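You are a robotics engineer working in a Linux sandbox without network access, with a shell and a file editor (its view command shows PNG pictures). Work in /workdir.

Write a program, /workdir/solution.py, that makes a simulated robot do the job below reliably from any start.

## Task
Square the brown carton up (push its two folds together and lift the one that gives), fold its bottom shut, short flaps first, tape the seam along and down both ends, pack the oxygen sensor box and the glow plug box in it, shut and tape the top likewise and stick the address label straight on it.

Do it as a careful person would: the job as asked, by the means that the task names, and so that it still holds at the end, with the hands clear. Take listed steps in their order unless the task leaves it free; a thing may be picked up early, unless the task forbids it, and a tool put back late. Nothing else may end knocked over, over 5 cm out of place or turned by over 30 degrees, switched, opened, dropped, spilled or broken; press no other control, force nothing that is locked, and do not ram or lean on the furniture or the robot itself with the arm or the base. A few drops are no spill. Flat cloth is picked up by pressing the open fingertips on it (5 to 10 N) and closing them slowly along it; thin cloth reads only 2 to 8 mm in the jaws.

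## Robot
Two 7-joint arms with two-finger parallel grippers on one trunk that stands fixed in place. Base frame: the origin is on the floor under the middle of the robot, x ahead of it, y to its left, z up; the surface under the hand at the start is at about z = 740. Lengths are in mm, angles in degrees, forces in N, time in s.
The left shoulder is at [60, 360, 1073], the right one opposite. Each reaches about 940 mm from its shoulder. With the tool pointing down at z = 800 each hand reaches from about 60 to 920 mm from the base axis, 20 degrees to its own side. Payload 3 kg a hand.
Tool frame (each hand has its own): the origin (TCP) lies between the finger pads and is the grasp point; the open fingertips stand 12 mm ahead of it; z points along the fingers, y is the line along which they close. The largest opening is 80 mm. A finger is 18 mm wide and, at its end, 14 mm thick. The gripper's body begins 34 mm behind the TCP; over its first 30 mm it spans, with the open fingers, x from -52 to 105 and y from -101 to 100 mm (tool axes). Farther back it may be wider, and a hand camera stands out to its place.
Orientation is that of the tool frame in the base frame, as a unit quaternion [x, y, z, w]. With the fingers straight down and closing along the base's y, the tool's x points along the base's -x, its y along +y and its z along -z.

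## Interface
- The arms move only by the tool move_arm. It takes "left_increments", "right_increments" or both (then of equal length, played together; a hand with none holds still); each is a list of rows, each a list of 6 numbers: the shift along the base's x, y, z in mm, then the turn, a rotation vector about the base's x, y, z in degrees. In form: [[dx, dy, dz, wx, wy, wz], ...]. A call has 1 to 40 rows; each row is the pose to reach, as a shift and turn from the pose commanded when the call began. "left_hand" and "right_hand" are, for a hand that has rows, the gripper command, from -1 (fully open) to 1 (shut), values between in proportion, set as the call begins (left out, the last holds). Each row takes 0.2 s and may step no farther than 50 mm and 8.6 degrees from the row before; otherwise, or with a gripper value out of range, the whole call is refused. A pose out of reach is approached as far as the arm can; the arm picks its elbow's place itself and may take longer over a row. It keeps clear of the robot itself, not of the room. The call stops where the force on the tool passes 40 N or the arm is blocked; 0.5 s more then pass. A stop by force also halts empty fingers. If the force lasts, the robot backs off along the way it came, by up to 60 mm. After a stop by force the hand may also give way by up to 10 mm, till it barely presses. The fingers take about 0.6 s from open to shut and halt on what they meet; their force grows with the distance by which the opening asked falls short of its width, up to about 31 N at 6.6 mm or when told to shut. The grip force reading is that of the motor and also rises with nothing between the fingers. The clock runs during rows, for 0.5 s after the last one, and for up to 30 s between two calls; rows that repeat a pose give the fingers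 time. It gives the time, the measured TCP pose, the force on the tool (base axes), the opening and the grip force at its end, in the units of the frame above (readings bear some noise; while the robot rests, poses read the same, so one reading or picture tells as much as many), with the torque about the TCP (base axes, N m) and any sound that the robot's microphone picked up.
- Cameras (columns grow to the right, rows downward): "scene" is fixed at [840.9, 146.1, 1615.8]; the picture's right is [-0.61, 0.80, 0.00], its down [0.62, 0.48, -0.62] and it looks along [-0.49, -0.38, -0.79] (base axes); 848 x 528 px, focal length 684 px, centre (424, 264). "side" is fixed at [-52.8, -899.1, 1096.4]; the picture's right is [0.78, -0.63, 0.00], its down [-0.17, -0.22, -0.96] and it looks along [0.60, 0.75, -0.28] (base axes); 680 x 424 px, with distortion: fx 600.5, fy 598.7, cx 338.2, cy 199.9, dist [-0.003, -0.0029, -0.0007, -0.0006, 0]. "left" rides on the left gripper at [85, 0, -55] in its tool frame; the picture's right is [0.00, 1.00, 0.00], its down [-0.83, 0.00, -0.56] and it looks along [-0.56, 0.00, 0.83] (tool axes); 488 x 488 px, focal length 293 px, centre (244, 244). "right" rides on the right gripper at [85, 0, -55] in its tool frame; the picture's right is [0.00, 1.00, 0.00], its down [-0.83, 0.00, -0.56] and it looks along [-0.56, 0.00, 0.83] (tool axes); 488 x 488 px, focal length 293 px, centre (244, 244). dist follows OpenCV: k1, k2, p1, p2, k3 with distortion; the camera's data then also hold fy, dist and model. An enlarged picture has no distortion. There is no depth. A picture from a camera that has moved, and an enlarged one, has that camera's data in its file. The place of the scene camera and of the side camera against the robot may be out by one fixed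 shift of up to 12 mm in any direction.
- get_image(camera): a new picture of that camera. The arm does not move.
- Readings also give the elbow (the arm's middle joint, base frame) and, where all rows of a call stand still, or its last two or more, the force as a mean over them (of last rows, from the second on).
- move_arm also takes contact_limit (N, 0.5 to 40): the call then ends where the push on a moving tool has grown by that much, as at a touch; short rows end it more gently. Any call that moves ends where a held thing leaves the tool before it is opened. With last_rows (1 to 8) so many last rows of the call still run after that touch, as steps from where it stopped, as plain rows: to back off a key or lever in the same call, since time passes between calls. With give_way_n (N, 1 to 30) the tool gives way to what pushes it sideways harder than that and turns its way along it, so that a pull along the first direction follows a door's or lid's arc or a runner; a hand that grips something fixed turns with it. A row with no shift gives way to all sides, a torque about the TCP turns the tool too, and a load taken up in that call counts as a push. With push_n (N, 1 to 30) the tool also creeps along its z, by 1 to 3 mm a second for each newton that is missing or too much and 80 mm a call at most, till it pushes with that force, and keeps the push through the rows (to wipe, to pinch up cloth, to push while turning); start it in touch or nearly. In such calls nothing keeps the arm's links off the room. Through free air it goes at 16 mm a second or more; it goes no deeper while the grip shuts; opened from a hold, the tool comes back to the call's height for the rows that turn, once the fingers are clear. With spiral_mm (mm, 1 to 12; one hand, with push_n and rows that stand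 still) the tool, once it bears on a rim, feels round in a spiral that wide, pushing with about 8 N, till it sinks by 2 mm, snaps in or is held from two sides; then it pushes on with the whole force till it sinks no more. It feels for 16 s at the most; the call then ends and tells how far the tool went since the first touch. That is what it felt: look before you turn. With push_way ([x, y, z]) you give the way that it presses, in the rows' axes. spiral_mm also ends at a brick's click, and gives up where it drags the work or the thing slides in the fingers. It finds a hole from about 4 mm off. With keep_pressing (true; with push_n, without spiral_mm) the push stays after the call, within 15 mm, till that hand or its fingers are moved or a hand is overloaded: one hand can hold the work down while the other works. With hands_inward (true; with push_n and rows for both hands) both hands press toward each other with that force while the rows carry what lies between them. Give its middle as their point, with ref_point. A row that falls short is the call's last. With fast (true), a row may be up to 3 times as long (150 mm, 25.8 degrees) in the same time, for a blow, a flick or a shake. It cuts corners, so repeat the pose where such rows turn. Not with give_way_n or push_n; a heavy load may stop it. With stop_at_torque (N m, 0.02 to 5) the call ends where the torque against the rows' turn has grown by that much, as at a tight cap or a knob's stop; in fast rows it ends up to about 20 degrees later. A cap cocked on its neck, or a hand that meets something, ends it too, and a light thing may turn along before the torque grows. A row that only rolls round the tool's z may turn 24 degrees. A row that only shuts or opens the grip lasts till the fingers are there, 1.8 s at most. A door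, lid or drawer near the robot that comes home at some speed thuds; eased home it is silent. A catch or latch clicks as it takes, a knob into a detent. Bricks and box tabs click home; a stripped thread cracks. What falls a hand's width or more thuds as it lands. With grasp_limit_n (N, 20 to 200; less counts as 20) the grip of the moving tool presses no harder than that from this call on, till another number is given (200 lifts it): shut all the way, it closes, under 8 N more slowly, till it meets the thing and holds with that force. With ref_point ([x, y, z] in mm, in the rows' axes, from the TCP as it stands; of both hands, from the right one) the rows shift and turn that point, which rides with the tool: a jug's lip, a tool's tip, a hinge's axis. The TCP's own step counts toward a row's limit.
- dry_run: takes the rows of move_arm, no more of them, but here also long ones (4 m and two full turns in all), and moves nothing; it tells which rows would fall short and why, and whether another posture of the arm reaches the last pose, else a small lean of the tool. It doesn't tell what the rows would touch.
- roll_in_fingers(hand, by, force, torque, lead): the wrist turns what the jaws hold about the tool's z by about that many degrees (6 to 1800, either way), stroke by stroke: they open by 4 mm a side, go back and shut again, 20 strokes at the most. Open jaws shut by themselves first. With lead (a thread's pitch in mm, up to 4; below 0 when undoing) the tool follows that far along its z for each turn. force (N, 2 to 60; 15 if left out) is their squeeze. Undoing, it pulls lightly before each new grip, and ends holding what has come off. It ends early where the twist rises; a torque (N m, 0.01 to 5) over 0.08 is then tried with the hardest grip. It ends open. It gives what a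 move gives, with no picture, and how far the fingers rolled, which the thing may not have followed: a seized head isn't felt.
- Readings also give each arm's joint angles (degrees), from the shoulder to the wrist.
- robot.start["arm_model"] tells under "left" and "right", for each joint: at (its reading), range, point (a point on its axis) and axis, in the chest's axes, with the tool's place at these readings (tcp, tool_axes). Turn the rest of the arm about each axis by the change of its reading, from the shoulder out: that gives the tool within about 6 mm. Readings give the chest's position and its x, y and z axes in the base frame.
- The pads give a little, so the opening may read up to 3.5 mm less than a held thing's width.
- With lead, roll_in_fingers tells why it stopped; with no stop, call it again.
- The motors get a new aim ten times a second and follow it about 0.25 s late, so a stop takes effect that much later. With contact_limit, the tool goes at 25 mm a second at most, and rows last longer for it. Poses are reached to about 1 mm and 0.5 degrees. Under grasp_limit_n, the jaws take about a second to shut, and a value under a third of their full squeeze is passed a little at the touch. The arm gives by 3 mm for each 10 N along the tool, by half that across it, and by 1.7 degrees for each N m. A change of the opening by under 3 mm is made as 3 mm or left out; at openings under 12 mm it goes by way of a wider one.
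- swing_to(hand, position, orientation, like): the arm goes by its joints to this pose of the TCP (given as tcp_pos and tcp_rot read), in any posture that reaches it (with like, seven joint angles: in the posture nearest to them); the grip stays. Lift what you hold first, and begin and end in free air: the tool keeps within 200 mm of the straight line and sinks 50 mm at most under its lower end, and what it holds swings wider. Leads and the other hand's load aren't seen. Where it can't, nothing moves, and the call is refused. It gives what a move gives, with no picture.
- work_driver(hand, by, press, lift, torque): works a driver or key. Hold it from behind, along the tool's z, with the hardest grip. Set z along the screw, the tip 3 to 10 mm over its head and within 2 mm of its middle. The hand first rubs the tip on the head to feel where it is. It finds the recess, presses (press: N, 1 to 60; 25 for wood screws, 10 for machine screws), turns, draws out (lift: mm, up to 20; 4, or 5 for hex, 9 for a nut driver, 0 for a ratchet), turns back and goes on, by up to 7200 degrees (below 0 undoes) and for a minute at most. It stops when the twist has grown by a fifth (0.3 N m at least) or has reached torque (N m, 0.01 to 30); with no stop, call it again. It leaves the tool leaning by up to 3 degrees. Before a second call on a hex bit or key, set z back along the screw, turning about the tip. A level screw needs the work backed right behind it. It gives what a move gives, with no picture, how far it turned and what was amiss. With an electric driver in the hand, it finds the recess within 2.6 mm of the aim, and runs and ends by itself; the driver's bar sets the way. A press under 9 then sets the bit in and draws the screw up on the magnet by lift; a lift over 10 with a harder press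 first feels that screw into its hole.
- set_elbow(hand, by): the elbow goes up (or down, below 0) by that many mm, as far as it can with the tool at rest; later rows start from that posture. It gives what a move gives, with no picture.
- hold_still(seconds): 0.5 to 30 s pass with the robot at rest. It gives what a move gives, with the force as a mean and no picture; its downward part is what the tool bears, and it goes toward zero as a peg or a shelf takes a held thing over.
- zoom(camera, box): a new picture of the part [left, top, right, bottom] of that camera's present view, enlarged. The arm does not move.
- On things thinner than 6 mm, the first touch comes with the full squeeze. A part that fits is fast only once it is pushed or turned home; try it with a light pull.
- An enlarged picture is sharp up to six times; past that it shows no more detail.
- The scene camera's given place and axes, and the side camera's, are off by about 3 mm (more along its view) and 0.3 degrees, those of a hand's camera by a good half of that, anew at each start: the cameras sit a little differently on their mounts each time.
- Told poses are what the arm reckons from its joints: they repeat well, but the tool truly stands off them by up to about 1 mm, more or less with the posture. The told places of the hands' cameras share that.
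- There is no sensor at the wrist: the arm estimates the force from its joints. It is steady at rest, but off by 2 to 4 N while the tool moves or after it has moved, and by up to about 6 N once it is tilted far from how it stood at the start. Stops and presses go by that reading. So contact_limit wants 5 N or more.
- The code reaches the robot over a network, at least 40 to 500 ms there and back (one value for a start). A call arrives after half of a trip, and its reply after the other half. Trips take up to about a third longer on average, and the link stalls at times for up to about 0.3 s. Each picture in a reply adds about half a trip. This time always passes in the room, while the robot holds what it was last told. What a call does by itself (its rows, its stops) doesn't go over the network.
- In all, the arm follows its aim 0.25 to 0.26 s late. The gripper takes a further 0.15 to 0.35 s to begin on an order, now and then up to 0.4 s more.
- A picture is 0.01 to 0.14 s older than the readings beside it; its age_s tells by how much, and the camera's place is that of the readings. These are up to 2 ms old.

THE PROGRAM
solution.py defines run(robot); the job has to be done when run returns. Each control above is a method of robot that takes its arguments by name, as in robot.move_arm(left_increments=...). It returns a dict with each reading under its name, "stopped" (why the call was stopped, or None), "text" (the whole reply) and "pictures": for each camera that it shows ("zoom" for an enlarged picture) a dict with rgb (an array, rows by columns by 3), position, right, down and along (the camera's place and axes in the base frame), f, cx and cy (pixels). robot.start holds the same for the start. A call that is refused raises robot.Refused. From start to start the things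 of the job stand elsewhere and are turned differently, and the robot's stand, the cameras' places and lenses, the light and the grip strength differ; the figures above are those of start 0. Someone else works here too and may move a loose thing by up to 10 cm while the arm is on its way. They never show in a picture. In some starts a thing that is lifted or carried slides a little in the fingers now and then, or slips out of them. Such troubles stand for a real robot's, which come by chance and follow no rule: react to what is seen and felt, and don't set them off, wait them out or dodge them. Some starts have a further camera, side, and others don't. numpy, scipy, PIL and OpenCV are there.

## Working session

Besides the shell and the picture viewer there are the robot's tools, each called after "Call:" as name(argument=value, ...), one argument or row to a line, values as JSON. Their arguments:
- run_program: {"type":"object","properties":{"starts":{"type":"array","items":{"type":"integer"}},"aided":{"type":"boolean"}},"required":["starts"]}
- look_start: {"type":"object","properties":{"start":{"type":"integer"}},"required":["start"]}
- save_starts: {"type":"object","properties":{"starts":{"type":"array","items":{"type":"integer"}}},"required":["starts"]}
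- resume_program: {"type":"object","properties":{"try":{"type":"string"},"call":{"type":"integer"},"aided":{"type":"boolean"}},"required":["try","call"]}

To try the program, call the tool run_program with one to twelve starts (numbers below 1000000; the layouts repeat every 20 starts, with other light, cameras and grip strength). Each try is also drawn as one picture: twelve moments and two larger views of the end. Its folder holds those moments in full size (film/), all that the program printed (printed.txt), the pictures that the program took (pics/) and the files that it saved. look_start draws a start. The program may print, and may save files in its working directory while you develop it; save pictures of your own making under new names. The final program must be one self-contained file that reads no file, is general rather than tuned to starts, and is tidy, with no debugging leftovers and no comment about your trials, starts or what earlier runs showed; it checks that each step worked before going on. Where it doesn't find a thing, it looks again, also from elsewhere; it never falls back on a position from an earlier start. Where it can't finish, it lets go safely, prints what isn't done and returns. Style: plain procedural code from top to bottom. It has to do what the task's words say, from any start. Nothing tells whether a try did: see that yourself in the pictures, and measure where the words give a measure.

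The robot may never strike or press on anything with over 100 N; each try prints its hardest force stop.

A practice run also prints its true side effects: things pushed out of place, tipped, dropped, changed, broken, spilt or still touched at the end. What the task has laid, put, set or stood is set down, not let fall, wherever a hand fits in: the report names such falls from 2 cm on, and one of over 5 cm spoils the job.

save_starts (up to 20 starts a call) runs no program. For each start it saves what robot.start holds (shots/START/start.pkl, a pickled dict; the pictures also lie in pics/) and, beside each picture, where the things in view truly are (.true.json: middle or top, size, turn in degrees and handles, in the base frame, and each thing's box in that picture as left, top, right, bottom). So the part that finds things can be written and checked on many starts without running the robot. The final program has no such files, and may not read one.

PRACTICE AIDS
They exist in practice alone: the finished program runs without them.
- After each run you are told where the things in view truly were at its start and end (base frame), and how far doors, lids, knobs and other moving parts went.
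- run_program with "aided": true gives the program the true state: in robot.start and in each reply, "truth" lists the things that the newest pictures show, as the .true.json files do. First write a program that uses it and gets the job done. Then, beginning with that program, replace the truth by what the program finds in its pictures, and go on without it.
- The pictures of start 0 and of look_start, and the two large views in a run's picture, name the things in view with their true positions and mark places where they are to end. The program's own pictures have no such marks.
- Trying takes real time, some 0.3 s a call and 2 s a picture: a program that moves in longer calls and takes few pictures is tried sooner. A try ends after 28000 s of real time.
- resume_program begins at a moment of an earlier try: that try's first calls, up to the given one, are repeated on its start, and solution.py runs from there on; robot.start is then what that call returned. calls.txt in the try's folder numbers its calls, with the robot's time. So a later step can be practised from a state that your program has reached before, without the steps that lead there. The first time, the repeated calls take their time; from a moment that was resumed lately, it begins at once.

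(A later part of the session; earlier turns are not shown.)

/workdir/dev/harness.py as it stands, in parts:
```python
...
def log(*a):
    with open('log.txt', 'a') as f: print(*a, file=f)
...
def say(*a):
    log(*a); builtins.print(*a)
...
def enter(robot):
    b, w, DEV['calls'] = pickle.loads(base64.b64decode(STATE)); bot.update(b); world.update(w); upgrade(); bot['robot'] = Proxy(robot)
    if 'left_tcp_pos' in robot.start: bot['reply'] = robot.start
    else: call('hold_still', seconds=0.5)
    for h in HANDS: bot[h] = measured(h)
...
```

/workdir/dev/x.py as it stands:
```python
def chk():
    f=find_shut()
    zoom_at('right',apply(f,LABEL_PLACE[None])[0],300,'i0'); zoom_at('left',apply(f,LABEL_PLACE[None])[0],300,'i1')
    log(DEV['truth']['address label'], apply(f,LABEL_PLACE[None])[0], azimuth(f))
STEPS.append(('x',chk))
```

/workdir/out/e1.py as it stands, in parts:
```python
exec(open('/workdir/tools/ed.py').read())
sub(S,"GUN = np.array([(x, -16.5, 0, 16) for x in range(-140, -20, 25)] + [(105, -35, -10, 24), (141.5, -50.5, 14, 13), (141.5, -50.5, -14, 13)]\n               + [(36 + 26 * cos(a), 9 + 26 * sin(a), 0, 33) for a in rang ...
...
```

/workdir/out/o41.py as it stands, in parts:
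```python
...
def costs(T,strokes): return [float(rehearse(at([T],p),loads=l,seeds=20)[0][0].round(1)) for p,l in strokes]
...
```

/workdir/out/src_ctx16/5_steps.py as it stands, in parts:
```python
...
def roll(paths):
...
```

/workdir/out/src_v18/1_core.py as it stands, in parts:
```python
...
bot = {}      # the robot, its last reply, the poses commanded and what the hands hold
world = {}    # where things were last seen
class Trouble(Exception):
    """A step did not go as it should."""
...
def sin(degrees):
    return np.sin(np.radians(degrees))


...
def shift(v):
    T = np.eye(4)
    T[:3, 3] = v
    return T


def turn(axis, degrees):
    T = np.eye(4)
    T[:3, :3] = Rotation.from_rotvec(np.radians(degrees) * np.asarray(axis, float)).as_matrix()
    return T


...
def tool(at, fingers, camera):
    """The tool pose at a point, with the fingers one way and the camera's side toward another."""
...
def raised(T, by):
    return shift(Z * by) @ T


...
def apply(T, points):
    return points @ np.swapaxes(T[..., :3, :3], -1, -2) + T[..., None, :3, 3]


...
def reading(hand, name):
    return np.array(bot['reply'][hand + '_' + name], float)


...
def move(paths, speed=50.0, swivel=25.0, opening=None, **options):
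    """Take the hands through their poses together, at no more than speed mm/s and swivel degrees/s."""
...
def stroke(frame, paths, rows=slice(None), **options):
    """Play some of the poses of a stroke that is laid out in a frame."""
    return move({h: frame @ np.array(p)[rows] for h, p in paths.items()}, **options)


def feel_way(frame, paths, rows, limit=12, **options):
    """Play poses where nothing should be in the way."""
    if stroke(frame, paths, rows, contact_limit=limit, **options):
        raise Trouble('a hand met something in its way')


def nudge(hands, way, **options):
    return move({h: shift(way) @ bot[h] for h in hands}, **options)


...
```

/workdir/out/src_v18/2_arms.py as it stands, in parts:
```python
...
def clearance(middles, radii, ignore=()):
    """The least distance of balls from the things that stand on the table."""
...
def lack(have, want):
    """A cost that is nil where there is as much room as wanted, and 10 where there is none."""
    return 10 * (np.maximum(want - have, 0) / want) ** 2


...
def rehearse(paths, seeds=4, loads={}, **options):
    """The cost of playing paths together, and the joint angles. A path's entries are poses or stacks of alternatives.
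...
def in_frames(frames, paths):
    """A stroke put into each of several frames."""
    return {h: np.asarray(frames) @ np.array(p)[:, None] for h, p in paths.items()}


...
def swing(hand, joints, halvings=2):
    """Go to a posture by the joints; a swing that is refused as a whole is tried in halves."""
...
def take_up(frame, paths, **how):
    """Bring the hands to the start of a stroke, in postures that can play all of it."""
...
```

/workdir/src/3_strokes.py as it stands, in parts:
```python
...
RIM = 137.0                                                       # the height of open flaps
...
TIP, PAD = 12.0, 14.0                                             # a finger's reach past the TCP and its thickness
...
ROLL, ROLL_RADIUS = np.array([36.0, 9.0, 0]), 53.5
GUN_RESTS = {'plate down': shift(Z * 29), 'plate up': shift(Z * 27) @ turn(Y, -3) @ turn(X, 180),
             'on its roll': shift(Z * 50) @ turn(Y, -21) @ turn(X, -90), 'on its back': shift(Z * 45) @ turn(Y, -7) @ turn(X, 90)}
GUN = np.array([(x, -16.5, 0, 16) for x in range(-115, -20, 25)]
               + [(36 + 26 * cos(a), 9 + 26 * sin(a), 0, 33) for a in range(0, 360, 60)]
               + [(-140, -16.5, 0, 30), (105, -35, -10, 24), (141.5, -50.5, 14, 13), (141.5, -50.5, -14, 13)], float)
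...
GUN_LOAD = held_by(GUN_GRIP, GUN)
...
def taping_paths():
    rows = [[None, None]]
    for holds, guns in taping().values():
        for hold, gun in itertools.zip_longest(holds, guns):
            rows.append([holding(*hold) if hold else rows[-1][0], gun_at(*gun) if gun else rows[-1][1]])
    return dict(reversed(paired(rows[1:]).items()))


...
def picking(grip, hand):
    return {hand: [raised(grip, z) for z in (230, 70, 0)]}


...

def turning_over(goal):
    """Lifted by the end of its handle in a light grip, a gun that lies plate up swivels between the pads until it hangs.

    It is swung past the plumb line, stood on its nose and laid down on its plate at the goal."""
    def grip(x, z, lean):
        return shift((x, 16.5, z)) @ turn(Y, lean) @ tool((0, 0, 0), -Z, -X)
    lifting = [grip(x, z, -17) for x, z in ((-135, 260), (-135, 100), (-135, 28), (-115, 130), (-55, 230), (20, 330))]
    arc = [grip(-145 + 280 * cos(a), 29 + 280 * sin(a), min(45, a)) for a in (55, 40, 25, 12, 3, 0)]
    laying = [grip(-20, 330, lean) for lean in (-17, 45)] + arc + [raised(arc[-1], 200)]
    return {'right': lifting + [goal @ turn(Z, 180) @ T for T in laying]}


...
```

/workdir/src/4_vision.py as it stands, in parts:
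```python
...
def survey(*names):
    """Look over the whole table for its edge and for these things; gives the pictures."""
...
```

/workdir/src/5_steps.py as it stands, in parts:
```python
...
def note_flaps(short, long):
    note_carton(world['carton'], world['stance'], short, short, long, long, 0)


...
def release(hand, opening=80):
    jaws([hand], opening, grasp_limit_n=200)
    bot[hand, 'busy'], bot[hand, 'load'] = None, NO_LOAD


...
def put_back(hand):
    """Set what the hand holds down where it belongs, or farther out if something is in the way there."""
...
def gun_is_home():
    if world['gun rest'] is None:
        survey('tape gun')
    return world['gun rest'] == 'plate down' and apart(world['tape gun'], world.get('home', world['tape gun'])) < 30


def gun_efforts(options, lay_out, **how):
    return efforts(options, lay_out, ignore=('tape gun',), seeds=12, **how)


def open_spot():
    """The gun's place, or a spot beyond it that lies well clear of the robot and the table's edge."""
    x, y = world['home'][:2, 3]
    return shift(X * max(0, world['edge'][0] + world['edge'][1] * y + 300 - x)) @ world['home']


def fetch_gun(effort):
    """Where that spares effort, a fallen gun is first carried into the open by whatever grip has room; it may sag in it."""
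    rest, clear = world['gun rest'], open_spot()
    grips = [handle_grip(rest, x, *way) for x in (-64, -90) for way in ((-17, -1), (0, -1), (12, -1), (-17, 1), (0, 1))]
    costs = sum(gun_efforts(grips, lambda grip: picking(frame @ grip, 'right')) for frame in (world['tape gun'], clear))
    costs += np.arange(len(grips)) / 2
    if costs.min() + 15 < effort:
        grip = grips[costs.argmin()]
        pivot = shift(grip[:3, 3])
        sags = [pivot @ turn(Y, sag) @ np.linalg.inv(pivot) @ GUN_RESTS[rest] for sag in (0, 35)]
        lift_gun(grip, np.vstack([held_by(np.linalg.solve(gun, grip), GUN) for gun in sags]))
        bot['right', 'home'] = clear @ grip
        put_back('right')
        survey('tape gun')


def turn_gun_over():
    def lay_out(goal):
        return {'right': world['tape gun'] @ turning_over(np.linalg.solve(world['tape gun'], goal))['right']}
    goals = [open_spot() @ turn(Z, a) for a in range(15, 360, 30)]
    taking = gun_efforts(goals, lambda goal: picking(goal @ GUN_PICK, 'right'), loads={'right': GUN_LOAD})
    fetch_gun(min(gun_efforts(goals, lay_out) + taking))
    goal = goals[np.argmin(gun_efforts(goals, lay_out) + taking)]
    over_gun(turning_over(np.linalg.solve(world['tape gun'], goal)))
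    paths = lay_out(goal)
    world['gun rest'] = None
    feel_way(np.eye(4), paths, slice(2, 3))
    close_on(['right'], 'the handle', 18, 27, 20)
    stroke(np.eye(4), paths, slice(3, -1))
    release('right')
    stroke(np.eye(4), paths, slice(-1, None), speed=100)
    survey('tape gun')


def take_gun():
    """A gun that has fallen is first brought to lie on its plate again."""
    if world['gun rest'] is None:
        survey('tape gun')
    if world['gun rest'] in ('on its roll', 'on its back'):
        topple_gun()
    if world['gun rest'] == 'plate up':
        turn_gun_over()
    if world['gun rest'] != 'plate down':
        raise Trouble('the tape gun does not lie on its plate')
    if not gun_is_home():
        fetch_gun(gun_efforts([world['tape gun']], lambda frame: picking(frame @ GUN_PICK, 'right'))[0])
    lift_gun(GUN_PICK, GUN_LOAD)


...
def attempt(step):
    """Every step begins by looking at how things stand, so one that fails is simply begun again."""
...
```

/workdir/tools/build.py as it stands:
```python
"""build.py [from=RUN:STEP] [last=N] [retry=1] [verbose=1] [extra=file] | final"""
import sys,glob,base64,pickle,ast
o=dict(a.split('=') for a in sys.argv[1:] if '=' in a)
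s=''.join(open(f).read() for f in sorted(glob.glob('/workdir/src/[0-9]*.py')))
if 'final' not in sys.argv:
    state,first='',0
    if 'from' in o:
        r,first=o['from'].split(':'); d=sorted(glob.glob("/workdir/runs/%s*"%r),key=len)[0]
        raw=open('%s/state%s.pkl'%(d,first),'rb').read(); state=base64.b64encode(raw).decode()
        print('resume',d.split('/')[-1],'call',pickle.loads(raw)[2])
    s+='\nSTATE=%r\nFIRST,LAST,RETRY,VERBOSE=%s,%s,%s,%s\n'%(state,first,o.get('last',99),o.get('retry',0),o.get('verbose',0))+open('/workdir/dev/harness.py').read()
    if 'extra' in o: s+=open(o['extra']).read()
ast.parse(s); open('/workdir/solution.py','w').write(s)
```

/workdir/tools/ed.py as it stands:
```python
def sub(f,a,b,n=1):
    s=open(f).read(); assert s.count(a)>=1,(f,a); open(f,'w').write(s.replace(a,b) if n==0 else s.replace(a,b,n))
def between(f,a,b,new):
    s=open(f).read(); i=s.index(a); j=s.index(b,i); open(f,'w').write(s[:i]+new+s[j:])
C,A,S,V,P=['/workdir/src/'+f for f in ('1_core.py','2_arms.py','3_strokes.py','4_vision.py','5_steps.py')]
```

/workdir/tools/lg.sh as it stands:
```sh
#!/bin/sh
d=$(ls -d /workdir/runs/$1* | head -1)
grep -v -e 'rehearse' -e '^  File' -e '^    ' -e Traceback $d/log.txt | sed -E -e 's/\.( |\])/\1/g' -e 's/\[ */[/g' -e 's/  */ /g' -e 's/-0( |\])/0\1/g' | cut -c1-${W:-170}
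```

Call:
resume_program(
  try="129_start100",
  call=207,
  aided=true,
)

```text
start 100: the program ran to its end; ended at 732 s after 74 calls; force stops 0; side effects: none; picture: runs/136_start100/film.png
truly, at the start (base frame, mm): brown carton middle [370.0, -215.0, 742.0], turned -90.0 degrees; oxygen sensor box middle [353.0, -21.0, 760.0], turned 133.0 degrees; brown carton inside top [325.0, -215.0, 828.0], turned -90.0 degrees; glow plug box middle [326.0, 179.0, 757.0], turned -155.0 degrees; address label middle [485.0, 40.0, 815.0], turned -90.0 degrees; label feeder middle [511.0, 40.0, 777.0], turned -90.0 degrees; brown carton back top flap middle [464.0, -385.0, 752.0], turned to 0.0 degrees (shut 90.0, open 0.0); brown carton back wall middle [370.0, -385.0, 752.0], turned to 178.0 degrees (shut 90.0, open 0.0); brown carton right top flap middle [460.0, -420.0, 745.0], turned to -0.0 degrees (shut 90.0, open 0.0); brown carton front top flap middle [464.0, -215.0, 742.0], turned to 0.0 degrees (shut 90.0, open 0.0); brown carton left top flap middle [460.0, -180.0, 749.0], turned to 0.0 degrees (shut 90.0, open 0.0); brown carton right wall middle [370.0, -420.0, 745.0], turned to 2.0 degrees (shut 90.0, open 0.0); brown carton left wall middle [370.0, -180.0, 749.0], turned to 2.0 degrees (shut 90.0, open 0.0); brown carton back bottom flap middle [276.0, -385.0, 752.0], turned to 0.0 degrees (shut 90.0, open 0.0); leaflet middle [769.0, -300.0, 873.0], turned -90.0 degrees; brown carton right bottom flap middle [280.0, -420.0, 745.0], turned to -0.0 degrees (shut 90.0, open 0.0)
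truly, at the end (base frame, mm): brown carton middle [359.0, -144.0, 876.0], turned -136.0 degrees; oxygen sensor box middle [353.0, -21.0, 760.0], turned 133.0 degrees; brown carton inside top [420.0, -206.0, 921.0], turned -136.0 degrees; glow plug box middle [326.0, 179.0, 757.0], turned -155.0 degrees; address label middle [485.0, 40.0, 815.0], turned -90.0 degrees; red tape gun middle [382.0, -638.0, 769.0], turned 10.0 degrees; brown carton left bottom flap middle [475.0, -151.0, 919.0], turned to 96.1 degrees (shut 90.0, open 0.0); brown carton left wall middle [506.0, -121.0, 876.0], turned to 88.9 degrees (shut 90.0, open 0.0); brown carton front bottom flap middle [389.0, -174.0, 927.0], turned to 90.5 degrees (shut 90.0, open 0.0); brown carton right wall middle [332.0, -292.0, 876.0], turned to 88.9 degrees (shut 90.0, open 0.0); brown carton back bottom flap middle [448.0, -239.0, 927.0], turned to 90.5 degrees (shut 90.0, open 0.0); brown carton right bottom flap middle [363.0, -262.0, 918.0], turned to 96.5 degrees (shut 90.0, open 0.0); brown carton right top flap middle [332.0, -292.0, 787.0], turned to 0.0 degrees (shut 90.0, open 0.0); brown carton back wall middle [478.0, -270.0, 876.0], turned to 91.1 degrees (shut 90.0, open 0.0); label feeder middle [511.0, 40.0, 777.0], turned -90.0 degrees
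truly, parts that move: brown carton back top flap turns from 90 (shut) to 0 (open) degrees: 0 at the start, 0 to 1.2 on the way, 1.2 at the end; brown carton back wall turns from 90 (shut) to 0 (open) degrees: 178 at the start, 91.1 to 178 on the way, 91.1 at the end; brown carton right top flap turns from 90 (shut) to 0 (open) degrees: -0 at the start, -0 to -0 on the way, 0 at the end; brown carton front top flap turns from 90 (shut) to 0 (open) degrees: 0 at the start, 0 to 0.3 on the way, 0.3 at the end; brown carton left top flap turns from 90 (shut) to 0 (open) degrees: 0 at the start, 0 to 0 on the way, -0 at the end; brown carton right wall turns from 90 (shut) to 0 (open) degrees: 2 at the start, 2 to 88.9 on the way, 88.9 at the end; brown carton left wall turns from 90 (shut) to 0 (open) degrees: 2 at the start, 2 to 88.9 on the way, 88.9 at the end; brown carton back bottom flap turns from 90 (shut) to 0 (open) degrees: 0 at the start, 0 to 90.5 on the way, 90.5 at the end
DONE
```

```bash
cd /workdir && cp final_v19.py solution.py; W=150 tools/lg.sh 136_ | grep "^note\|^ gun\|DONE\|FAILED" | grep -v "note model" | cut -c1-130 | head -30
```

```text
note trouble: slip
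note MOVED #163 red tape gun [385.0, -636.0, 998.0] 11.0 -> [413.0, -748.0, 786.0] 1.0 90
 gun on its back [413.6 -752.3 -0.2] [413.0, -748.0, 786.0] 1.0
note taped True
 gun on its back [414.2 -752.4 -0.1] [413.0, -748.0, 786.0] 1.0
 gun on its back [415.5 -748.6 0.3] [413.0, -748.0, 786.0] 1.0
 gun on its back [415 -748.2 0.4] [413.0, -748.0, 786.0] 1.0
note MOVED #204 red tape gun [413.0, -748.0, 786.0] 1.0 -> [404.0, -656.0, 769.0] 19.0 0
 gun plate down [404.4 -657.1 19.2] [404.0, -656.0, 769.0] 19.0
 gun plate down [406.1 -655.4 19.5] [404.0, -656.0, 769.0] 19.0
 gun plate down [404.5 -655.5 19.4] [404.0, -656.0, 769.0] 19.0
 gun plate down [383.8 -637.9 11.2] [382.0, -638.0, 769.0] 10.0
DONE
```

```bash
cd /workdir && cat > out/x_drops.py <<'E'

def recover():
    first=[1]
    def step():
        if first: first.pop(); raise Trouble('fall')
        if not gun_is_home():
            take_gun(); put_back('right')
        if not gun_is_home(): raise Trouble('not home')
    attempt(step)
def run(robot):
    enter(robot); world['strips']={RIM:1}; world['home']=world['tape gun']; world['gun rest']=None
    note_flaps(90,90)
    try:
        recover()
        for end,part in DROPS:
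            bot['failures']=0
            log('note DROP',end,part)
            take_gun()
            track=rehearse(in_frames([raised(world['carton'],RIM)],taping_paths()),seeds=20,loads={'right':GUN_LOAD})[1]['right'][:,0]
            q=reading('right','joint angles'); swing('right',q+(track[end]-q)*part)
            release('right'); recover()
        say('DONE')
    except Exception as e: say('FAILED',repr(e)); log(traceback.format_exc())
E
(echo; echo "DROPS=[(-1,.3),(0,.3),(-1,.5),(0,.45),(-1,.65),(0,.15),(-1,.4),(0,1)]"; cat out/x_drops.py) > out/x.py; python3 tools/build.py from=133_start100:6 last=7 retry=1 extra=out/x.py
```

```text
resume 133_start100 call 160
```

Call:
resume_program(
  try="129_start100",
  call=207,
  aided=true,
)

```text
start 100: the program ran to its end; ended at 738 s after 75 calls; force stops 0; side effects: none; picture: runs/137_start100/film.png
truly, at the start (base frame, mm): brown carton middle [370.0, -215.0, 742.0], turned -90.0 degrees; oxygen sensor box middle [353.0, -21.0, 760.0], turned 133.0 degrees; brown carton inside top [325.0, -215.0, 828.0], turned -90.0 degrees; glow plug box middle [326.0, 179.0, 757.0], turned -155.0 degrees; address label middle [485.0, 40.0, 815.0], turned -90.0 degrees; label feeder middle [511.0, 40.0, 777.0], turned -90.0 degrees; brown carton back top flap middle [464.0, -385.0, 752.0], turned to 0.0 degrees (shut 90.0, open 0.0); brown carton back wall middle [370.0, -385.0, 752.0], turned to 178.0 degrees (shut 90.0, open 0.0); brown carton right top flap middle [460.0, -420.0, 745.0], turned to -0.0 degrees (shut 90.0, open 0.0); brown carton front top flap middle [464.0, -215.0, 742.0], turned to 0.0 degrees (shut 90.0, open 0.0); brown carton left top flap middle [460.0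, -180.0, 749.0], turned to 0.0 degrees (shut 90.0, open 0.0); brown carton right wall middle [370.0, -420.0, 745.0], turned to 2.0 degrees (shut 90.0, open 0.0); brown carton left wall middle [370.0, -180.0, 749.0], turned to 2.0 degrees (shut 90.0, open 0.0); brown carton back bottom flap middle [276.0, -385.0, 752.0], turned to 0.0 degrees (shut 90.0, open 0.0); leaflet middle [769.0, -300.0, 873.0], turned -90.0 degrees; brown carton right bottom flap middle [280.0, -420.0, 745.0], turned to -0.0 degrees (shut 90.0, open 0.0)
truly, at the end (base frame, mm): brown carton middle [359.0, -144.0, 876.0], turned -136.0 degrees; oxygen sensor box middle [353.0, -21.0, 760.0], turned 133.0 degrees; brown carton inside top [420.0, -206.0, 921.0], turned -136.0 degrees; glow plug box middle [326.0, 179.0, 757.0], turned -155.0 degrees; address label middle [485.0, 40.0, 815.0], turned -90.0 degrees; red tape gun middle [316.0, -725.0, 790.0], turned 80.0 degrees; brown carton left bottom flap middle [475.0, -151.0, 919.0], turned to 96.1 degrees (shut 90.0, open 0.0); brown carton left wall middle [506.0, -121.0, 876.0], turned to 88.9 degrees (shut 90.0, open 0.0); brown carton front bottom flap middle [389.0, -174.0, 927.0], turned to 90.5 degrees (shut 90.0, open 0.0); brown carton right wall middle [332.0, -292.0, 876.0], turned to 88.9 degrees (shut 90.0, open 0.0); brown carton back bottom flap middle [448.0, -239.0, 927.0], turned to 90.5 degrees (shut 90.0, open 0.0); brown carton right bottom flap middle [363.0, -262.0, 918.0], turned to 96.5 degrees (shut 90.0, open 0.0); brown carton right top flap middle [332.0, -292.0, 787.0], turned to 0.0 degrees (shut 90.0, open 0.0); brown carton back wall middle [478.0, -270.0, 876.0], turned to 91.1 degrees (shut 90.0,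 open 0.0); label feeder middle [511.0, 40.0, 777.0], turned -90.0 degrees
truly, parts that move: brown carton back top flap turns from 90 (shut) to 0 (open) degrees: 0 at the start, 0 to 1.2 on the way, 1.2 at the end; brown carton back wall turns from 90 (shut) to 0 (open) degrees: 178 at the start, 91.1 to 178 on the way, 91.1 at the end; brown carton right top flap turns from 90 (shut) to 0 (open) degrees: -0 at the start, -0 to -0 on the way, 0 at the end; brown carton front top flap turns from 90 (shut) to 0 (open) degrees: 0 at the start, 0 to 0.3 on the way, 0.3 at the end; brown carton left top flap turns from 90 (shut) to 0 (open) degrees: 0 at the start, 0 to 0 on the way, -0 at the end; brown carton right wall turns from 90 (shut) to 0 (open) degrees: 2 at the start, 2 to 88.9 on the way, 88.9 at the end; brown carton left wall turns from 90 (shut) to 0 (open) degrees: 2 at the start, 2 to 88.9 on the way, 88.9 at the end; brown carton back bottom flap turns from 90 (shut) to 0 (open) degrees: 0 at the start, 0 to 90.5 on the way, 90.5 at the end
FAILED Trouble('stopped in row 12 (right hand): the held thing left the tool; the commanded pose is now the measured one')
```

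```bash
cd /workdir && cp final_v19.py solution.py; W=150 tools/lg.sh 137_ | grep "^note\|DONE\|FAILED" | grep -v "note model\|direct room\|trouble: fall" | cut -c1-130 | head -50
```

```text
note MOVED #163 red tape gun [385.0, -636.0, 998.0] 11.0 -> [413.0, -748.0, 786.0] 1.0 90
note MOVED #194 red tape gun [413.0, -748.0, 786.0] 1.0 -> [406.0, -656.0, 769.0] 15.0 0
note DROP -1 0.3
FAILED Trouble('stopped in row 12 (right hand): the held thing left the tool; the commanded pose is now the measured one')
```

```bash
cd /workdir && python3 - <<'E'
s=open('out/x_drops.py').read()
a=s.index("            take_gun()\n            track"); b=s.index("            release('right'); recover()")
s=s[:a]+"            def go():\n"+''.join('    '+l+'\n' for l in s[a:b].split('\n') if l)+"            attempt(go)\n"+s[b:]
open('out/x_drops.py','w').write(s)
E
(echo; echo "DROPS=[(-1,.3),(0,.3),(-1,.5),(0,.45),(-1,.65),(0,.15),(-1,.4),(0,1)]"; cat out/x_drops.py) > out/x.py; python3 tools/build.py from=133_start100:6 last=7 retry=1 extra=out/x.py
```

```text
resume 133_start100 call 160
```

Call:
resume_program(
  try="129_start100",
  call=207,
  aided=true,
)

```text
start 100: the program ran to its end; ended at 1303 s after 342 calls; force stops 0; side effects: none; picture: runs/138_start100/film.png
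truly, at the start (base frame, mm): brown carton middle [370.0, -215.0, 742.0], turned -90.0 degrees; oxygen sensor box middle [353.0, -21.0, 760.0], turned 133.0 degrees; brown carton inside top [325.0, -215.0, 828.0], turned -90.0 degrees; glow plug box middle [326.0, 179.0, 757.0], turned -155.0 degrees; address label middle [485.0, 40.0, 815.0], turned -90.0 degrees; label feeder middle [511.0, 40.0, 777.0], turned -90.0 degrees; brown carton back top flap middle [464.0, -385.0, 752.0], turned to 0.0 degrees (shut 90.0, open 0.0); brown carton back wall middle [370.0, -385.0, 752.0], turned to 178.0 degrees (shut 90.0, open 0.0); brown carton right top flap middle [460.0, -420.0, 745.0], turned to -0.0 degrees (shut 90.0, open 0.0); brown carton front top flap middle [464.0, -215.0, 742.0], turned to 0.0 degrees (shut 90.0, open 0.0); brown carton left top flap middle [460.0, -180.0, 749.0], turned to 0.0 degrees (shut 90.0, open 0.0); brown carton right wall middle [370.0, -420.0, 745.0], turned to 2.0 degrees (shut 90.0, open 0.0); brown carton left wall middle [370.0, -180.0, 749.0], turned to 2.0 degrees (shut 90.0, open 0.0); brown carton back bottom flap middle [276.0, -385.0, 752.0], turned to 0.0 degrees (shut 90.0, open 0.0); leaflet middle [769.0, -300.0, 873.0], turned -90.0 degrees; brown carton right bottom flap middle [280.0, -420.0, 745.0], turned to -0.0 degrees (shut 90.0, open 0.0)
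truly, at the end (base frame, mm): brown carton middle [382.0, -118.0, 876.0], turned -118.0 degrees; oxygen sensor box middle [350.0, -18.0, 760.0], turned 135.0 degrees; brown carton inside top [459.0, -159.0, 921.0], turned -118.0 degrees; glow plug box middle [326.0, 179.0, 757.0], turned -155.0 degrees; address label middle [485.0, 40.0, 815.0], turned -90.0 degrees; brown carton left bottom flap middle [495.0, -90.0, 919.0], turned to 95.9 degrees (shut 90.0, open 0.0); brown carton left wall middle [516.0, -52.0, 876.0], turned to 89.1 degrees (shut 90.0, open 0.0); brown carton front bottom flap middle [420.0, -138.0, 927.0], turned to 90.5 degrees (shut 90.0, open 0.0); brown carton back bottom flap middle [496.0, -181.0, 927.0], turned to 90.5 degrees (shut 90.0, open 0.0); brown carton right bottom flap middle [422.0, -230.0, 918.0], turned to 96.3 degrees (shut 90.0, open 0.0); brown carton back wall middle [535.0, -201.0, 876.0], turned to 90.9 degrees (shut 90.0, open 0.0); brown carton right wall middle [401.0, -267.0, 876.0], turned to 89.1 degrees (shut 90.0, open 0.0); brown carton left top flap middle [515.0, -53.0, 787.0], turned to 0.9 degrees (shut 90.0, open 0.0); label feeder middle [511.0, 40.0, 777.0], turned -90.0 degrees
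truly, parts that move: brown carton back top flap turns from 90 (shut) to 0 (open) degrees: 0 at the start, 0 to 1.2 on the way, 0.8 at the end; brown carton back wall turns from 90 (shut) to 0 (open) degrees: 178 at the start, 90.9 to 178 on the way, 90.9 at the end; brown carton right top flap turns from 90 (shut) to 0 (open) degrees: -0 at the start, -0 to 1.4 on the way, 1.4 at the end; brown carton front top flap turns from 90 (shut) to 0 (open) degrees: 0 at the start, 0 to 0.3 on the way, 0.3 at the end; brown carton left top flap turns from 90 (shut) to 0 (open) degrees: 0 at the start, 0 to 0.9 on the way, 0.9 at the end; brown carton right wall turns from 90 (shut) to 0 (open) degrees: 2 at the start, 2 to 89.1 on the way, 89.1 at the end; brown carton left wall turns from 90 (shut) to 0 (open) degrees: 2 at the start, 2 to 89.1 on the way, 89.1 at the end; brown carton back bottom flap turns from 90 (shut) to 0 (open) degrees: 0 at the start, 0 to 90.5 on the way, 90.5 at the end
FAILED Trouble(Trouble('the arms have no room for this'))
```

```bash
cd /workdir && cp final_v19.py solution.py; W=150 tools/lg.sh 138_ | grep "^note\|DONE\|FAILED" | grep -v "note model\|direct room\|trouble: fall" | cut -c1-130 | head -50
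```

```text
note MOVED #163 red tape gun [385.0, -636.0, 998.0] 11.0 -> [413.0, -748.0, 786.0] 1.0 90
note MOVED #194 red tape gun [413.0, -748.0, 786.0] 1.0 -> [402.0, -655.0, 769.0] 18.0 1
note DROP -1 0.3
note trouble: stopped in row 4 (right hand): the held thing left the tool; the commanded pose is now the measured one
note DROP 0 0.3
note DROP -1 0.5
note trouble: the arms have no room for this
note trouble: the arms have no room for this
note trouble: the arms have no room for this
note trouble: the arms have no room for this
note trouble: the arms have no room for this
note trouble: the arms have no room for this
FAILED Trouble(Trouble('the arms have no room for this'))
```

```bash
cd /workdir && W=150 tools/lg.sh 138_ | grep "^ gun\|DROP\|held thing left the tool; the commanded pose is now the measured one$" | awk '{k=$2 $3 $4; sub(/\[.*/,"",k); if (k!=p) print; p=k}' | cut -c1-110; grep "rehearse" runs/138_start100/log.txt | tail -9 | tr '\n' ';'; python3 - <<'E'
import glob,json,cv2,numpy as np
P=sorted(glob.glob('runs/138_start100/pics/*right.png'))[-2:-1]+sorted(glob.glob('runs/138_start100/film/*.png'))[-1:]
cv2.imwrite('/tmp/g.png',np.hstack([cv2.resize(cv2.imread(p),(s,400),interpolation=cv2.INTER_AREA) for p,s in zip(P,(400,640))]))
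E
```

```text
 gun on its back [414.1 -752.5 -0.2] [413.0, -748.0, 786.0] 1.0
 gun plate down [402.1 -656.4 18.5] [402.0, -655.0, 769.0] 18.0
note DROP -1 0.3
 gun plate down [385.6 -636.9 11.4] [384.0, -637.0, 769.0] 10.0
note trouble: stopped in row 4 (right hand): the held thing left the tool; the commanded pose is now the measu
 gun plate down [384.6 -638.4 11.4] [384.0, -637.0, 769.0] 11.0
note DROP 0 0.3
 gun plate down [383.7 -637.7 11.5] [381.0, -638.0, 769.0] 10.0
note DROP -1 0.5
 gun plate down [385.1 -636.9 11.7] [383.0, -637.0, 769.0] 11.0
 gun plate up [343.5 -284.3 -39.5] [345.0, -283.0, 767.0] -39.0
  rehearse n10 best 0.2;  rehearse n1 best 100.5;  rehearse n1 best 0.3;  rehearse n1 best 0.3;  rehearse n12 best 0.2;  rehearse n12 best 509.9;  rehearse n10 best 100.8;  rehearse n10 best 0.2;  rehearse n1 best 100.1;
```

View /tmp/g.png

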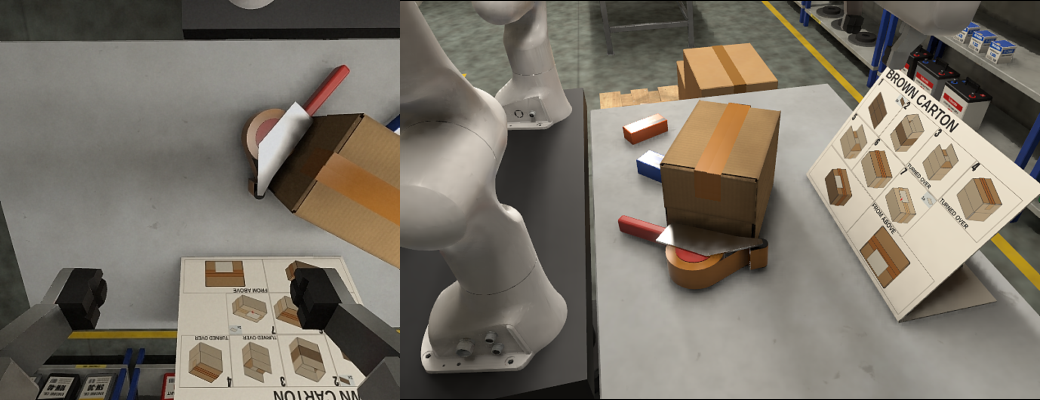

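```bash
cd /workdir && python3 - <<'E'
exec(open('tools/ed.py').read())
sub(S,'''def turning_over(goal):
''','''def dragging(spot, way, camera, lean):
    """The fingertips come down on a spot and draw it along the table, the hand leaning toward its camera's side."""
    T = shift(spot + Z * 9 * sin(lean)) @ turn(Z, camera) @ turn(Y, lean) @ tool(Z * TIP, -Z, X)
    return {'right': [raised(T, up) for up in (230, 8)] + [shift(way + Z * up) @ T for up in (8, 230)]}


def turning_over(goal):
''')
sub(P,'''def fetch_gun(effort):
''','''def drag_gun():
    """A gun that lies where no grip has room is drawn toward the open by its roll."""
    gun = world['tape gun'] @ GUN_RESTS[world['gun rest']]

    def remoteness(way):
        room = clearance(apply(gun, GUN[:, :3]) + np.linspace(0.2, 1, 5)[:, None, None] * way, GUN[:, 3], ('tape gun',))
        return np.linalg.norm(gun[:3, 3] + way - open_spot()[:3, 3]) + 10 * lack(room, 80).sum()
    way = min((turn(Z, a)[:3, 0] * length for a in range(0, 360, 15) for length in (120, 220)), key=remoteness)
    strokes = [dragging(apply(gun, ROLL) + Z * 27, way, camera, lean) for lean in (0, 15, 30) for camera in range(0, 360, 20)]
    paths = strokes[np.argmin(gun_efforts(strokes, lambda paths: paths) + np.linspace(0, 2, len(strokes)))]
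    take_up(np.eye(4), paths, ignore=('tape gun',))
    world['gun rest'] = None
    feel_way(np.eye(4), paths, slice(1, 2), opening=30)
    move({'right': [bot['right']] * 4}, push_n=15, push_way=[0, 0, -1])
    nudge(['right'], way, push_n=15, push_way=[0, 0, -1])
    stroke(np.eye(4), paths, slice(2, None), speed=100, opening=80)
    survey('tape gun')


def fetch_gun(effort):
''')
sub(P,'''    if costs.min() + 15 < effort:
        grip = grips''','''    if min(costs.min() + 15, effort) > 50:
        drag_gun()
    elif costs.min() + 15 < effort:
        grip = grips''')
E
grep -n "DROP -1 0.5" -A22 runs/138_start100/log.txt | grep "#" | tail -6 | cut -c1-160; tail -1 runs/138_start100/calls.txt; head -1 runs/138_start100/calls.txt; grep -n hold_still runs/138_start100/calls.txt | tr '\n' ';'
(echo; echo "DROPS=[(0,.45),(-1,.65),(0,.15),(-1,.4),(0,1)]"; cat out/x_drops.py) | sed "s/        if not gun_is_home():$/        find_standing(RIM)\n        if not gun_is_home():/" > out/x.py; python3 tools/build.py from=133_start100:6 last=7 retry=1 extra=out/x.py; head -12 out/x.py
```

```text
418-  #406 move_ L[ 540.   20. 1220.] F[1. 0. 2.] o80 R[ 350. -661.  841.] F[1. 1. 1.] o80.0    
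424-  #408 move_ L[ 540.   20. 1220.] F[ 0. -0.  2.] o80 R[ 349. -661.  772.] F[ 0. -1.  2.] o80.0    
425-  #409 move_ L[ 540.   20. 1220.] F[ 0. -1.  2.] o80 R[ 349. -661.  771.] F[ 0. -0.  4.] o22.0    
426-  #410 move_ L[ 540.   20. 1220.] F[ 0. -0.  2.] o80 R[ 349. -661.  771.] F[0. 0. 2.] o22.0    
427-  #411 move_ L[ 540.   20. 1220.] F[1. 0. 2.] o80 R[ 348. -661. 1001.] F[ 0.  1. -5.] o22.0  ([-31, -22, -19, 154, 12, 39, -70], 185, 26)  
429-  #412 swing L[ 540.   20. 1220.] F[ 1. -0.  2.] o80 R[ 330. -492. 1039.] F[ 1.  1. -4.] o22.0  ([-29, -24, -13, 148, 21, 86, -36], 132, 26)  
549 1303.0 s get_image
1 1.9 s swing_to
48:48 123.7 s hold_still;123:123 332.3 s hold_still;158:158 430.4 s hold_still;207:207 556.2 s hold_still;208:208 558.2 s hold_still;283:283 739.5 s hold_still;320:320 813.2 s hold_still;405:405 1009.5 s hold_still;461:461 1128.2 s hold_still;485:485 1169.3 s hold_still;498:498 1199.3 s hold_still;511:511 1229.2 s hold_still;524:524 1261.9 s hold_still;537:537 1291.7 s hold_still;resume 133_start100 call 160

DROPS=[(0,.45),(-1,.65),(0,.15),(-1,.4),(0,1)]

def recover():
    first=[1]
    def step():
        if first: first.pop(); raise Trouble('fall')
        find_standing(RIM)
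        if not gun_is_home():
            take_gun(); put_back('right')
        if not gun_is_home(): raise Trouble('not home')
    attempt(step)
```

Call:
resume_program(
  try="138_start100",
  call=461,
  aided=true,
)

```text
start 100: the program ran to its end; ended at 2766 s after 690 calls; force stops 0; side effects: order gun is still touched; picture: runs/139_start100/film.png
truly, at the start (base frame, mm): brown carton middle [370.0, -215.0, 742.0], turned -90.0 degrees; oxygen sensor box middle [353.0, -21.0, 760.0], turned 133.0 degrees; brown carton inside top [325.0, -215.0, 828.0], turned -90.0 degrees; glow plug box middle [326.0, 179.0, 757.0], turned -155.0 degrees; address label middle [485.0, 40.0, 815.0], turned -90.0 degrees; label feeder middle [511.0, 40.0, 777.0], turned -90.0 degrees; brown carton back top flap middle [464.0, -385.0, 752.0], turned to 0.0 degrees (shut 90.0, open 0.0); brown carton back wall middle [370.0, -385.0, 752.0], turned to 178.0 degrees (shut 90.0, open 0.0); brown carton right top flap middle [460.0, -420.0, 745.0], turned to -0.0 degrees (shut 90.0, open 0.0); brown carton front top flap middle [464.0, -215.0, 742.0], turned to 0.0 degrees (shut 90.0, open 0.0); brown carton left top flap middle [460.0, -180.0, 749.0], turned to 0.0 degrees (shut 90.0, open 0.0); brown carton right wall middle [370.0, -420.0, 745.0], turned to 2.0 degrees (shut 90.0, open 0.0); brown carton left wall middle [370.0, -180.0, 749.0], turned to 2.0 degrees (shut 90.0, open 0.0); brown carton back bottom flap middle [276.0, -385.0, 752.0], turned to 0.0 degrees (shut 90.0, open 0.0); leaflet middle [769.0, -300.0, 873.0], turned -90.0 degrees; brown carton right bottom flap middle [280.0, -420.0, 745.0], turned to -0.0 degrees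 (shut 90.0, open 0.0)
truly, at the end (base frame, mm): brown carton middle [372.0, -75.0, 876.0], turned -155.0 degrees; oxygen sensor box middle [348.0, -9.0, 760.0], turned 132.0 degrees; brown carton inside top [409.0, -154.0, 921.0], turned -155.0 degrees; glow plug box middle [326.0, 179.0, 757.0], turned -155.0 degrees; address label middle [485.0, 40.0, 815.0], turned -90.0 degrees; brown carton left bottom flap middle [479.0, -120.0, 919.0], turned to 95.8 degrees (shut 90.0, open 0.0); brown carton back bottom flap middle [426.0, -194.0, 927.0], turned to 90.0 degrees (shut 90.0, open 0.0); brown carton right bottom flap middle [337.0, -188.0, 919.0], turned to 95.6 degrees (shut 90.0, open 0.0); brown carton front bottom flap middle [390.0, -114.0, 927.0], turned to 90.0 degrees (shut 90.0, open 0.0); brown carton left wall middle [518.0, -102.0, 876.0], turned to 89.3 degrees (shut 90.0, open 0.0); brown carton back wall middle [444.0, -233.0, 876.0], turned to 90.7 degrees (shut 90.0, open 0.0); brown carton right wall middle [298.0, -206.0, 876.0], turned to 89.3 degrees (shut 90.0, open 0.0); label feeder middle [511.0, 40.0, 777.0], turned -90.0 degrees
truly, parts that move: brown carton back top flap turns from 90 (shut) to 0 (open) degrees: 0 at the start, 0 to 1.2 on the way, 0.2 at the end; brown carton back wall turns from 90 (shut) to 0 (open) degrees: 178 at the start, 90.7 to 178 on the way, 90.7 at the end; brown carton right top flap turns from 90 (shut) to 0 (open) degrees: -0 at the start, -0 to 1.4 on the way, 1.4 at the end; brown carton front top flap turns from 90 (shut) to 0 (open) degrees: 0 at the start, 0 to 0.6 on the way, 0.6 at the end; brown carton left top flap turns from 90 (shut) to 0 (open) degrees: 0 at the start, 0 to 1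 on the way, 0.9 at the end; brown carton right wall turns from 90 (shut) to 0 (open) degrees: 2 at the start, 2 to 89.3 on the way, 89.3 at the end; brown carton left wall turns from 90 (shut) to 0 (open) degrees: 2 at the start, 2 to 89.3 on the way, 89.3 at the end; brown carton back bottom flap turns from 90 (shut) to 0 (open) degrees: 0 at the start, 0 to 90.5 on the way, 90 at the end
FAILED Trouble(Trouble('the arms have no room for this'))
```

```bash
cd /workdir && cp final_v19.py solution.py; cat > tools/gunlog.sh <<'E'
#!/bin/bash
W=150 tools/lg.sh $1 | grep "^ gun\|DROP\|note trouble\|DONE\|FAILED\|carton off" | grep -v "trouble: fall" | awk '{k=$0; if ($1=="gun") {k=$2 $3 $4; sub(/\[.*/,"",k); n=split($0,a,"["); split(a[n],b,","); k=k int(b[1]/25) int(b[2]/25)}; if (k!=p) print; p=k}' | cut -c1-100 | head -${N:-45}
E
chmod +x tools/gunlog.sh; tools/gunlog.sh 139_
```

```text
 gun plate down [231.1 -391.5 -55.1] [233.0, -391.0, 769.0] -56.0
 gun plate down [386.2 -550.4 -52.7] [386.0, -548.0, 769.0] -53.0
 gun plate down [385.2 -638 11.4] [383.0, -638.0, 769.0] 10.0
note DROP 0 0.45
 gun plate down [384.9 -637.8 11.7] [383.0, -638.0, 769.0] 10.0
 gun plate up [640.9 -314.3 -98.6] [642.0, -313.0, 767.0] -99.0
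 gun plate up [486.7 -468.9 -101 ] [488.0, -467.0, 769.0] -100.0
note trouble: the arms have no room for this
 gun plate up [486.5 -468.8 -101 ] [488.0, -467.0, 769.0] -100.0
 gun plate up [482.3 -636.4 9.6] [481.0, -635.0, 767.0] 10.0
 gun plate up [475.2 -625.1 8.7] [476.0, -624.0, 767.0] 9.0
note trouble: stopped in row 15 (right hand): the held thing left the tool; the commanded pose is no
 gun on its roll [336.9 -695.9 11.1] [335.0, -693.0, 789.0] 12.0
 gun plate down [348.7 -823.9 -10.2] [348.0, -822.0, 769.0] -11.0
 gun plate down [384 -637.3 11.9] [383.0, -638.0, 769.0] 10.0
note DROP -1 0.65
 gun plate down [384.9 -637.9 11.5] [383.0, -638.0, 769.0] 10.0
note carton off by 42
 gun None None [307.0, -319.0, 767.0] -58.0
 gun plate up [306.1 -320.4 -58.8] [307.0, -319.0, 767.0] -58.0
 gun plate up [307.1 -535.5 -61.2] [308.0, -534.0, 767.0] -60.0
note trouble: the arms have no room for this
 gun plate up [306.7 -535.2 -61.2] [308.0, -534.0, 767.0] -60.0
 gun plate up [483.5 -634.1 9.8] [483.0, -635.0, 767.0] 10.0
 gun plate up [477.8 -623.1 8.5] [478.0, -624.0, 767.0] 9.0
 gun plate down [473.5 -622.3 116.2] [474.0, -621.0, 769.0] 115.0
 gun plate down [385.8 -637.4 11 ] [383.0, -638.0, 769.0] 10.0
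note DROP 0 0.15
 gun plate down [385.1 -637.3 11.4] [383.0, -638.0, 769.0] 10.0
 gun plate up [622.8 -383.5 -97.9] [614.0, -384.0, 767.0] -97.0
 gun plate up [484.8 -536.1 -100.4] [486.0, -534.0, 767.0] -100.0
note trouble: the arms have no room for this
 gun plate up [484.7 -536.4 -100.5] [486.0, -534.0, 767.0] -100.0
 gun plate up [481.6 -637.1 10.3] [482.0, -636.0, 767.0] 11.0
 gun plate down [471.8 -621.9 116.4] [473.0, -621.0, 769.0] 116.0
 gun plate down [385.7 -636.5 11.1] [384.0, -637.0, 769.0] 10.0
note DROP -1 0.4
 gun plate down [385.9 -636.4 11.4] [384.0, -637.0, 769.0] 10.0
 gun plate up [89.1 -417.9 -160 ] [298.0, -376.0, 807.0] 20.0
note trouble: the arms have no room for this
 gun plate up [89.5 -412.2 -162.1] [298.0, -376.0, 807.0] 20.0
note trouble: the arms have no room for this
 gun plate up [91.3 -413.4 -161.3] [299.0, -375.0, 806.0] 20.0
note trouble: the arms have no room for this
 gun plate up [92.2 -412.2 -161.4] [300.0, -375.0, 806.0] 20.0
```

```bash
cd /workdir && python3 - <<'E'
import glob,json,cv2,numpy as np
P=sorted(glob.glob('runs/139_start100/pics/*right.png'))[-4:-3]+sorted(glob.glob('runs/139_start100/film/*.png'))[-1:]
cv2.imwrite('/tmp/g.png',np.hstack([cv2.resize(cv2.imread(p),(s,400),interpolation=cv2.INTER_AREA) for p,s in zip(P,(400,640))]))
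E
grep "MOVED" runs/139_start100/log.txt | tail -2 | cut -c1-140
```

```text
note MOVED #837 red tape gun [302.0, -373.0, 806.0] 19.0 -> [306.0, -370.0, 805.0] 19.0 128
note MOVED #847 oxygen sensor box [351.0, -18.0, 760.0] 132.0 -> [348.0, -9.0, 760.0] 132.0 0
```

View /tmp/g.png

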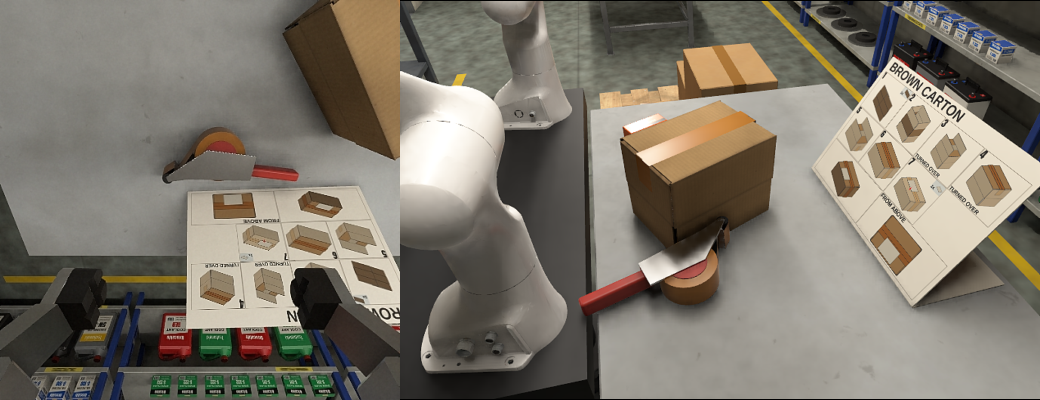

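```bash
cd /workdir && python3 - <<'E'
exec(open('tools/ed.py').read())
between(P,"    costs = sum(gun_efforts(grips,","        grip = grips[costs","""
    def fetching():
        costs = sum(gun_efforts(grips, lambda grip: picking(frame @ grip, 'right')) for frame in (world['tape gun'], clear))
        return 15 + costs + np.arange(len(grips)) / 2
    if min(fetching().min(), effort()) > 50:
        drag_gun()
    costs = fetching()
    if costs.min() < effort():
""")
sub(P,"fetch_gun(min(gun_efforts(goals, lay_out) + taking))","fetch_gun(lambda: min(gun_efforts(goals, lay_out) + taking))")
sub(P,"fetch_gun(gun_efforts([world","fetch_gun(lambda: gun_efforts([world")
E
sed -n '/^def fetch_gun/,/^def turn_gun_over/p' src/5_steps.py; awk 'length>130 {print FILENAME": "FNR}' src/*.py
(echo; echo "DROPS=[(0,.15)]"; cat out/x_drops.py) | sed "s/        if not gun_is_home():$/        find_standing(RIM)\n        if not gun_is_home():/" > out/x.py; python3 tools/build.py from=133_start100:6 last=7 retry=1 extra=out/x.py
```

```text
def fetch_gun(effort):
    """Where that spares effort, a fallen gun is first carried into the open by whatever grip has room; it may sag in it."""
    rest, clear = world['gun rest'], open_spot()
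    grips = [handle_grip(rest, x, *way) for x in (-64, -90) for way in ((-17, -1), (0, -1), (12, -1), (-17, 1), (0, 1))]

    def fetching():
        costs = sum(gun_efforts(grips, lambda grip: picking(frame @ grip, 'right')) for frame in (world['tape gun'], clear))
        return 15 + costs + np.arange(len(grips)) / 2
    if min(fetching().min(), effort()) > 50:
        drag_gun()
    costs = fetching()
    if costs.min() < effort():
        grip = grips[costs.argmin()]
        pivot = shift(grip[:3, 3])
        sags = [pivot @ turn(Y, sag) @ np.linalg.inv(pivot) @ GUN_RESTS[rest] for sag in (0, 35)]
        lift_gun(grip, np.vstack([held_by(np.linalg.solve(gun, grip), GUN) for gun in sags]))
        bot['right', 'home'] = clear @ grip
        put_back('right')
        survey('tape gun')


def turn_gun_over():
resume 133_start100 call 160
```

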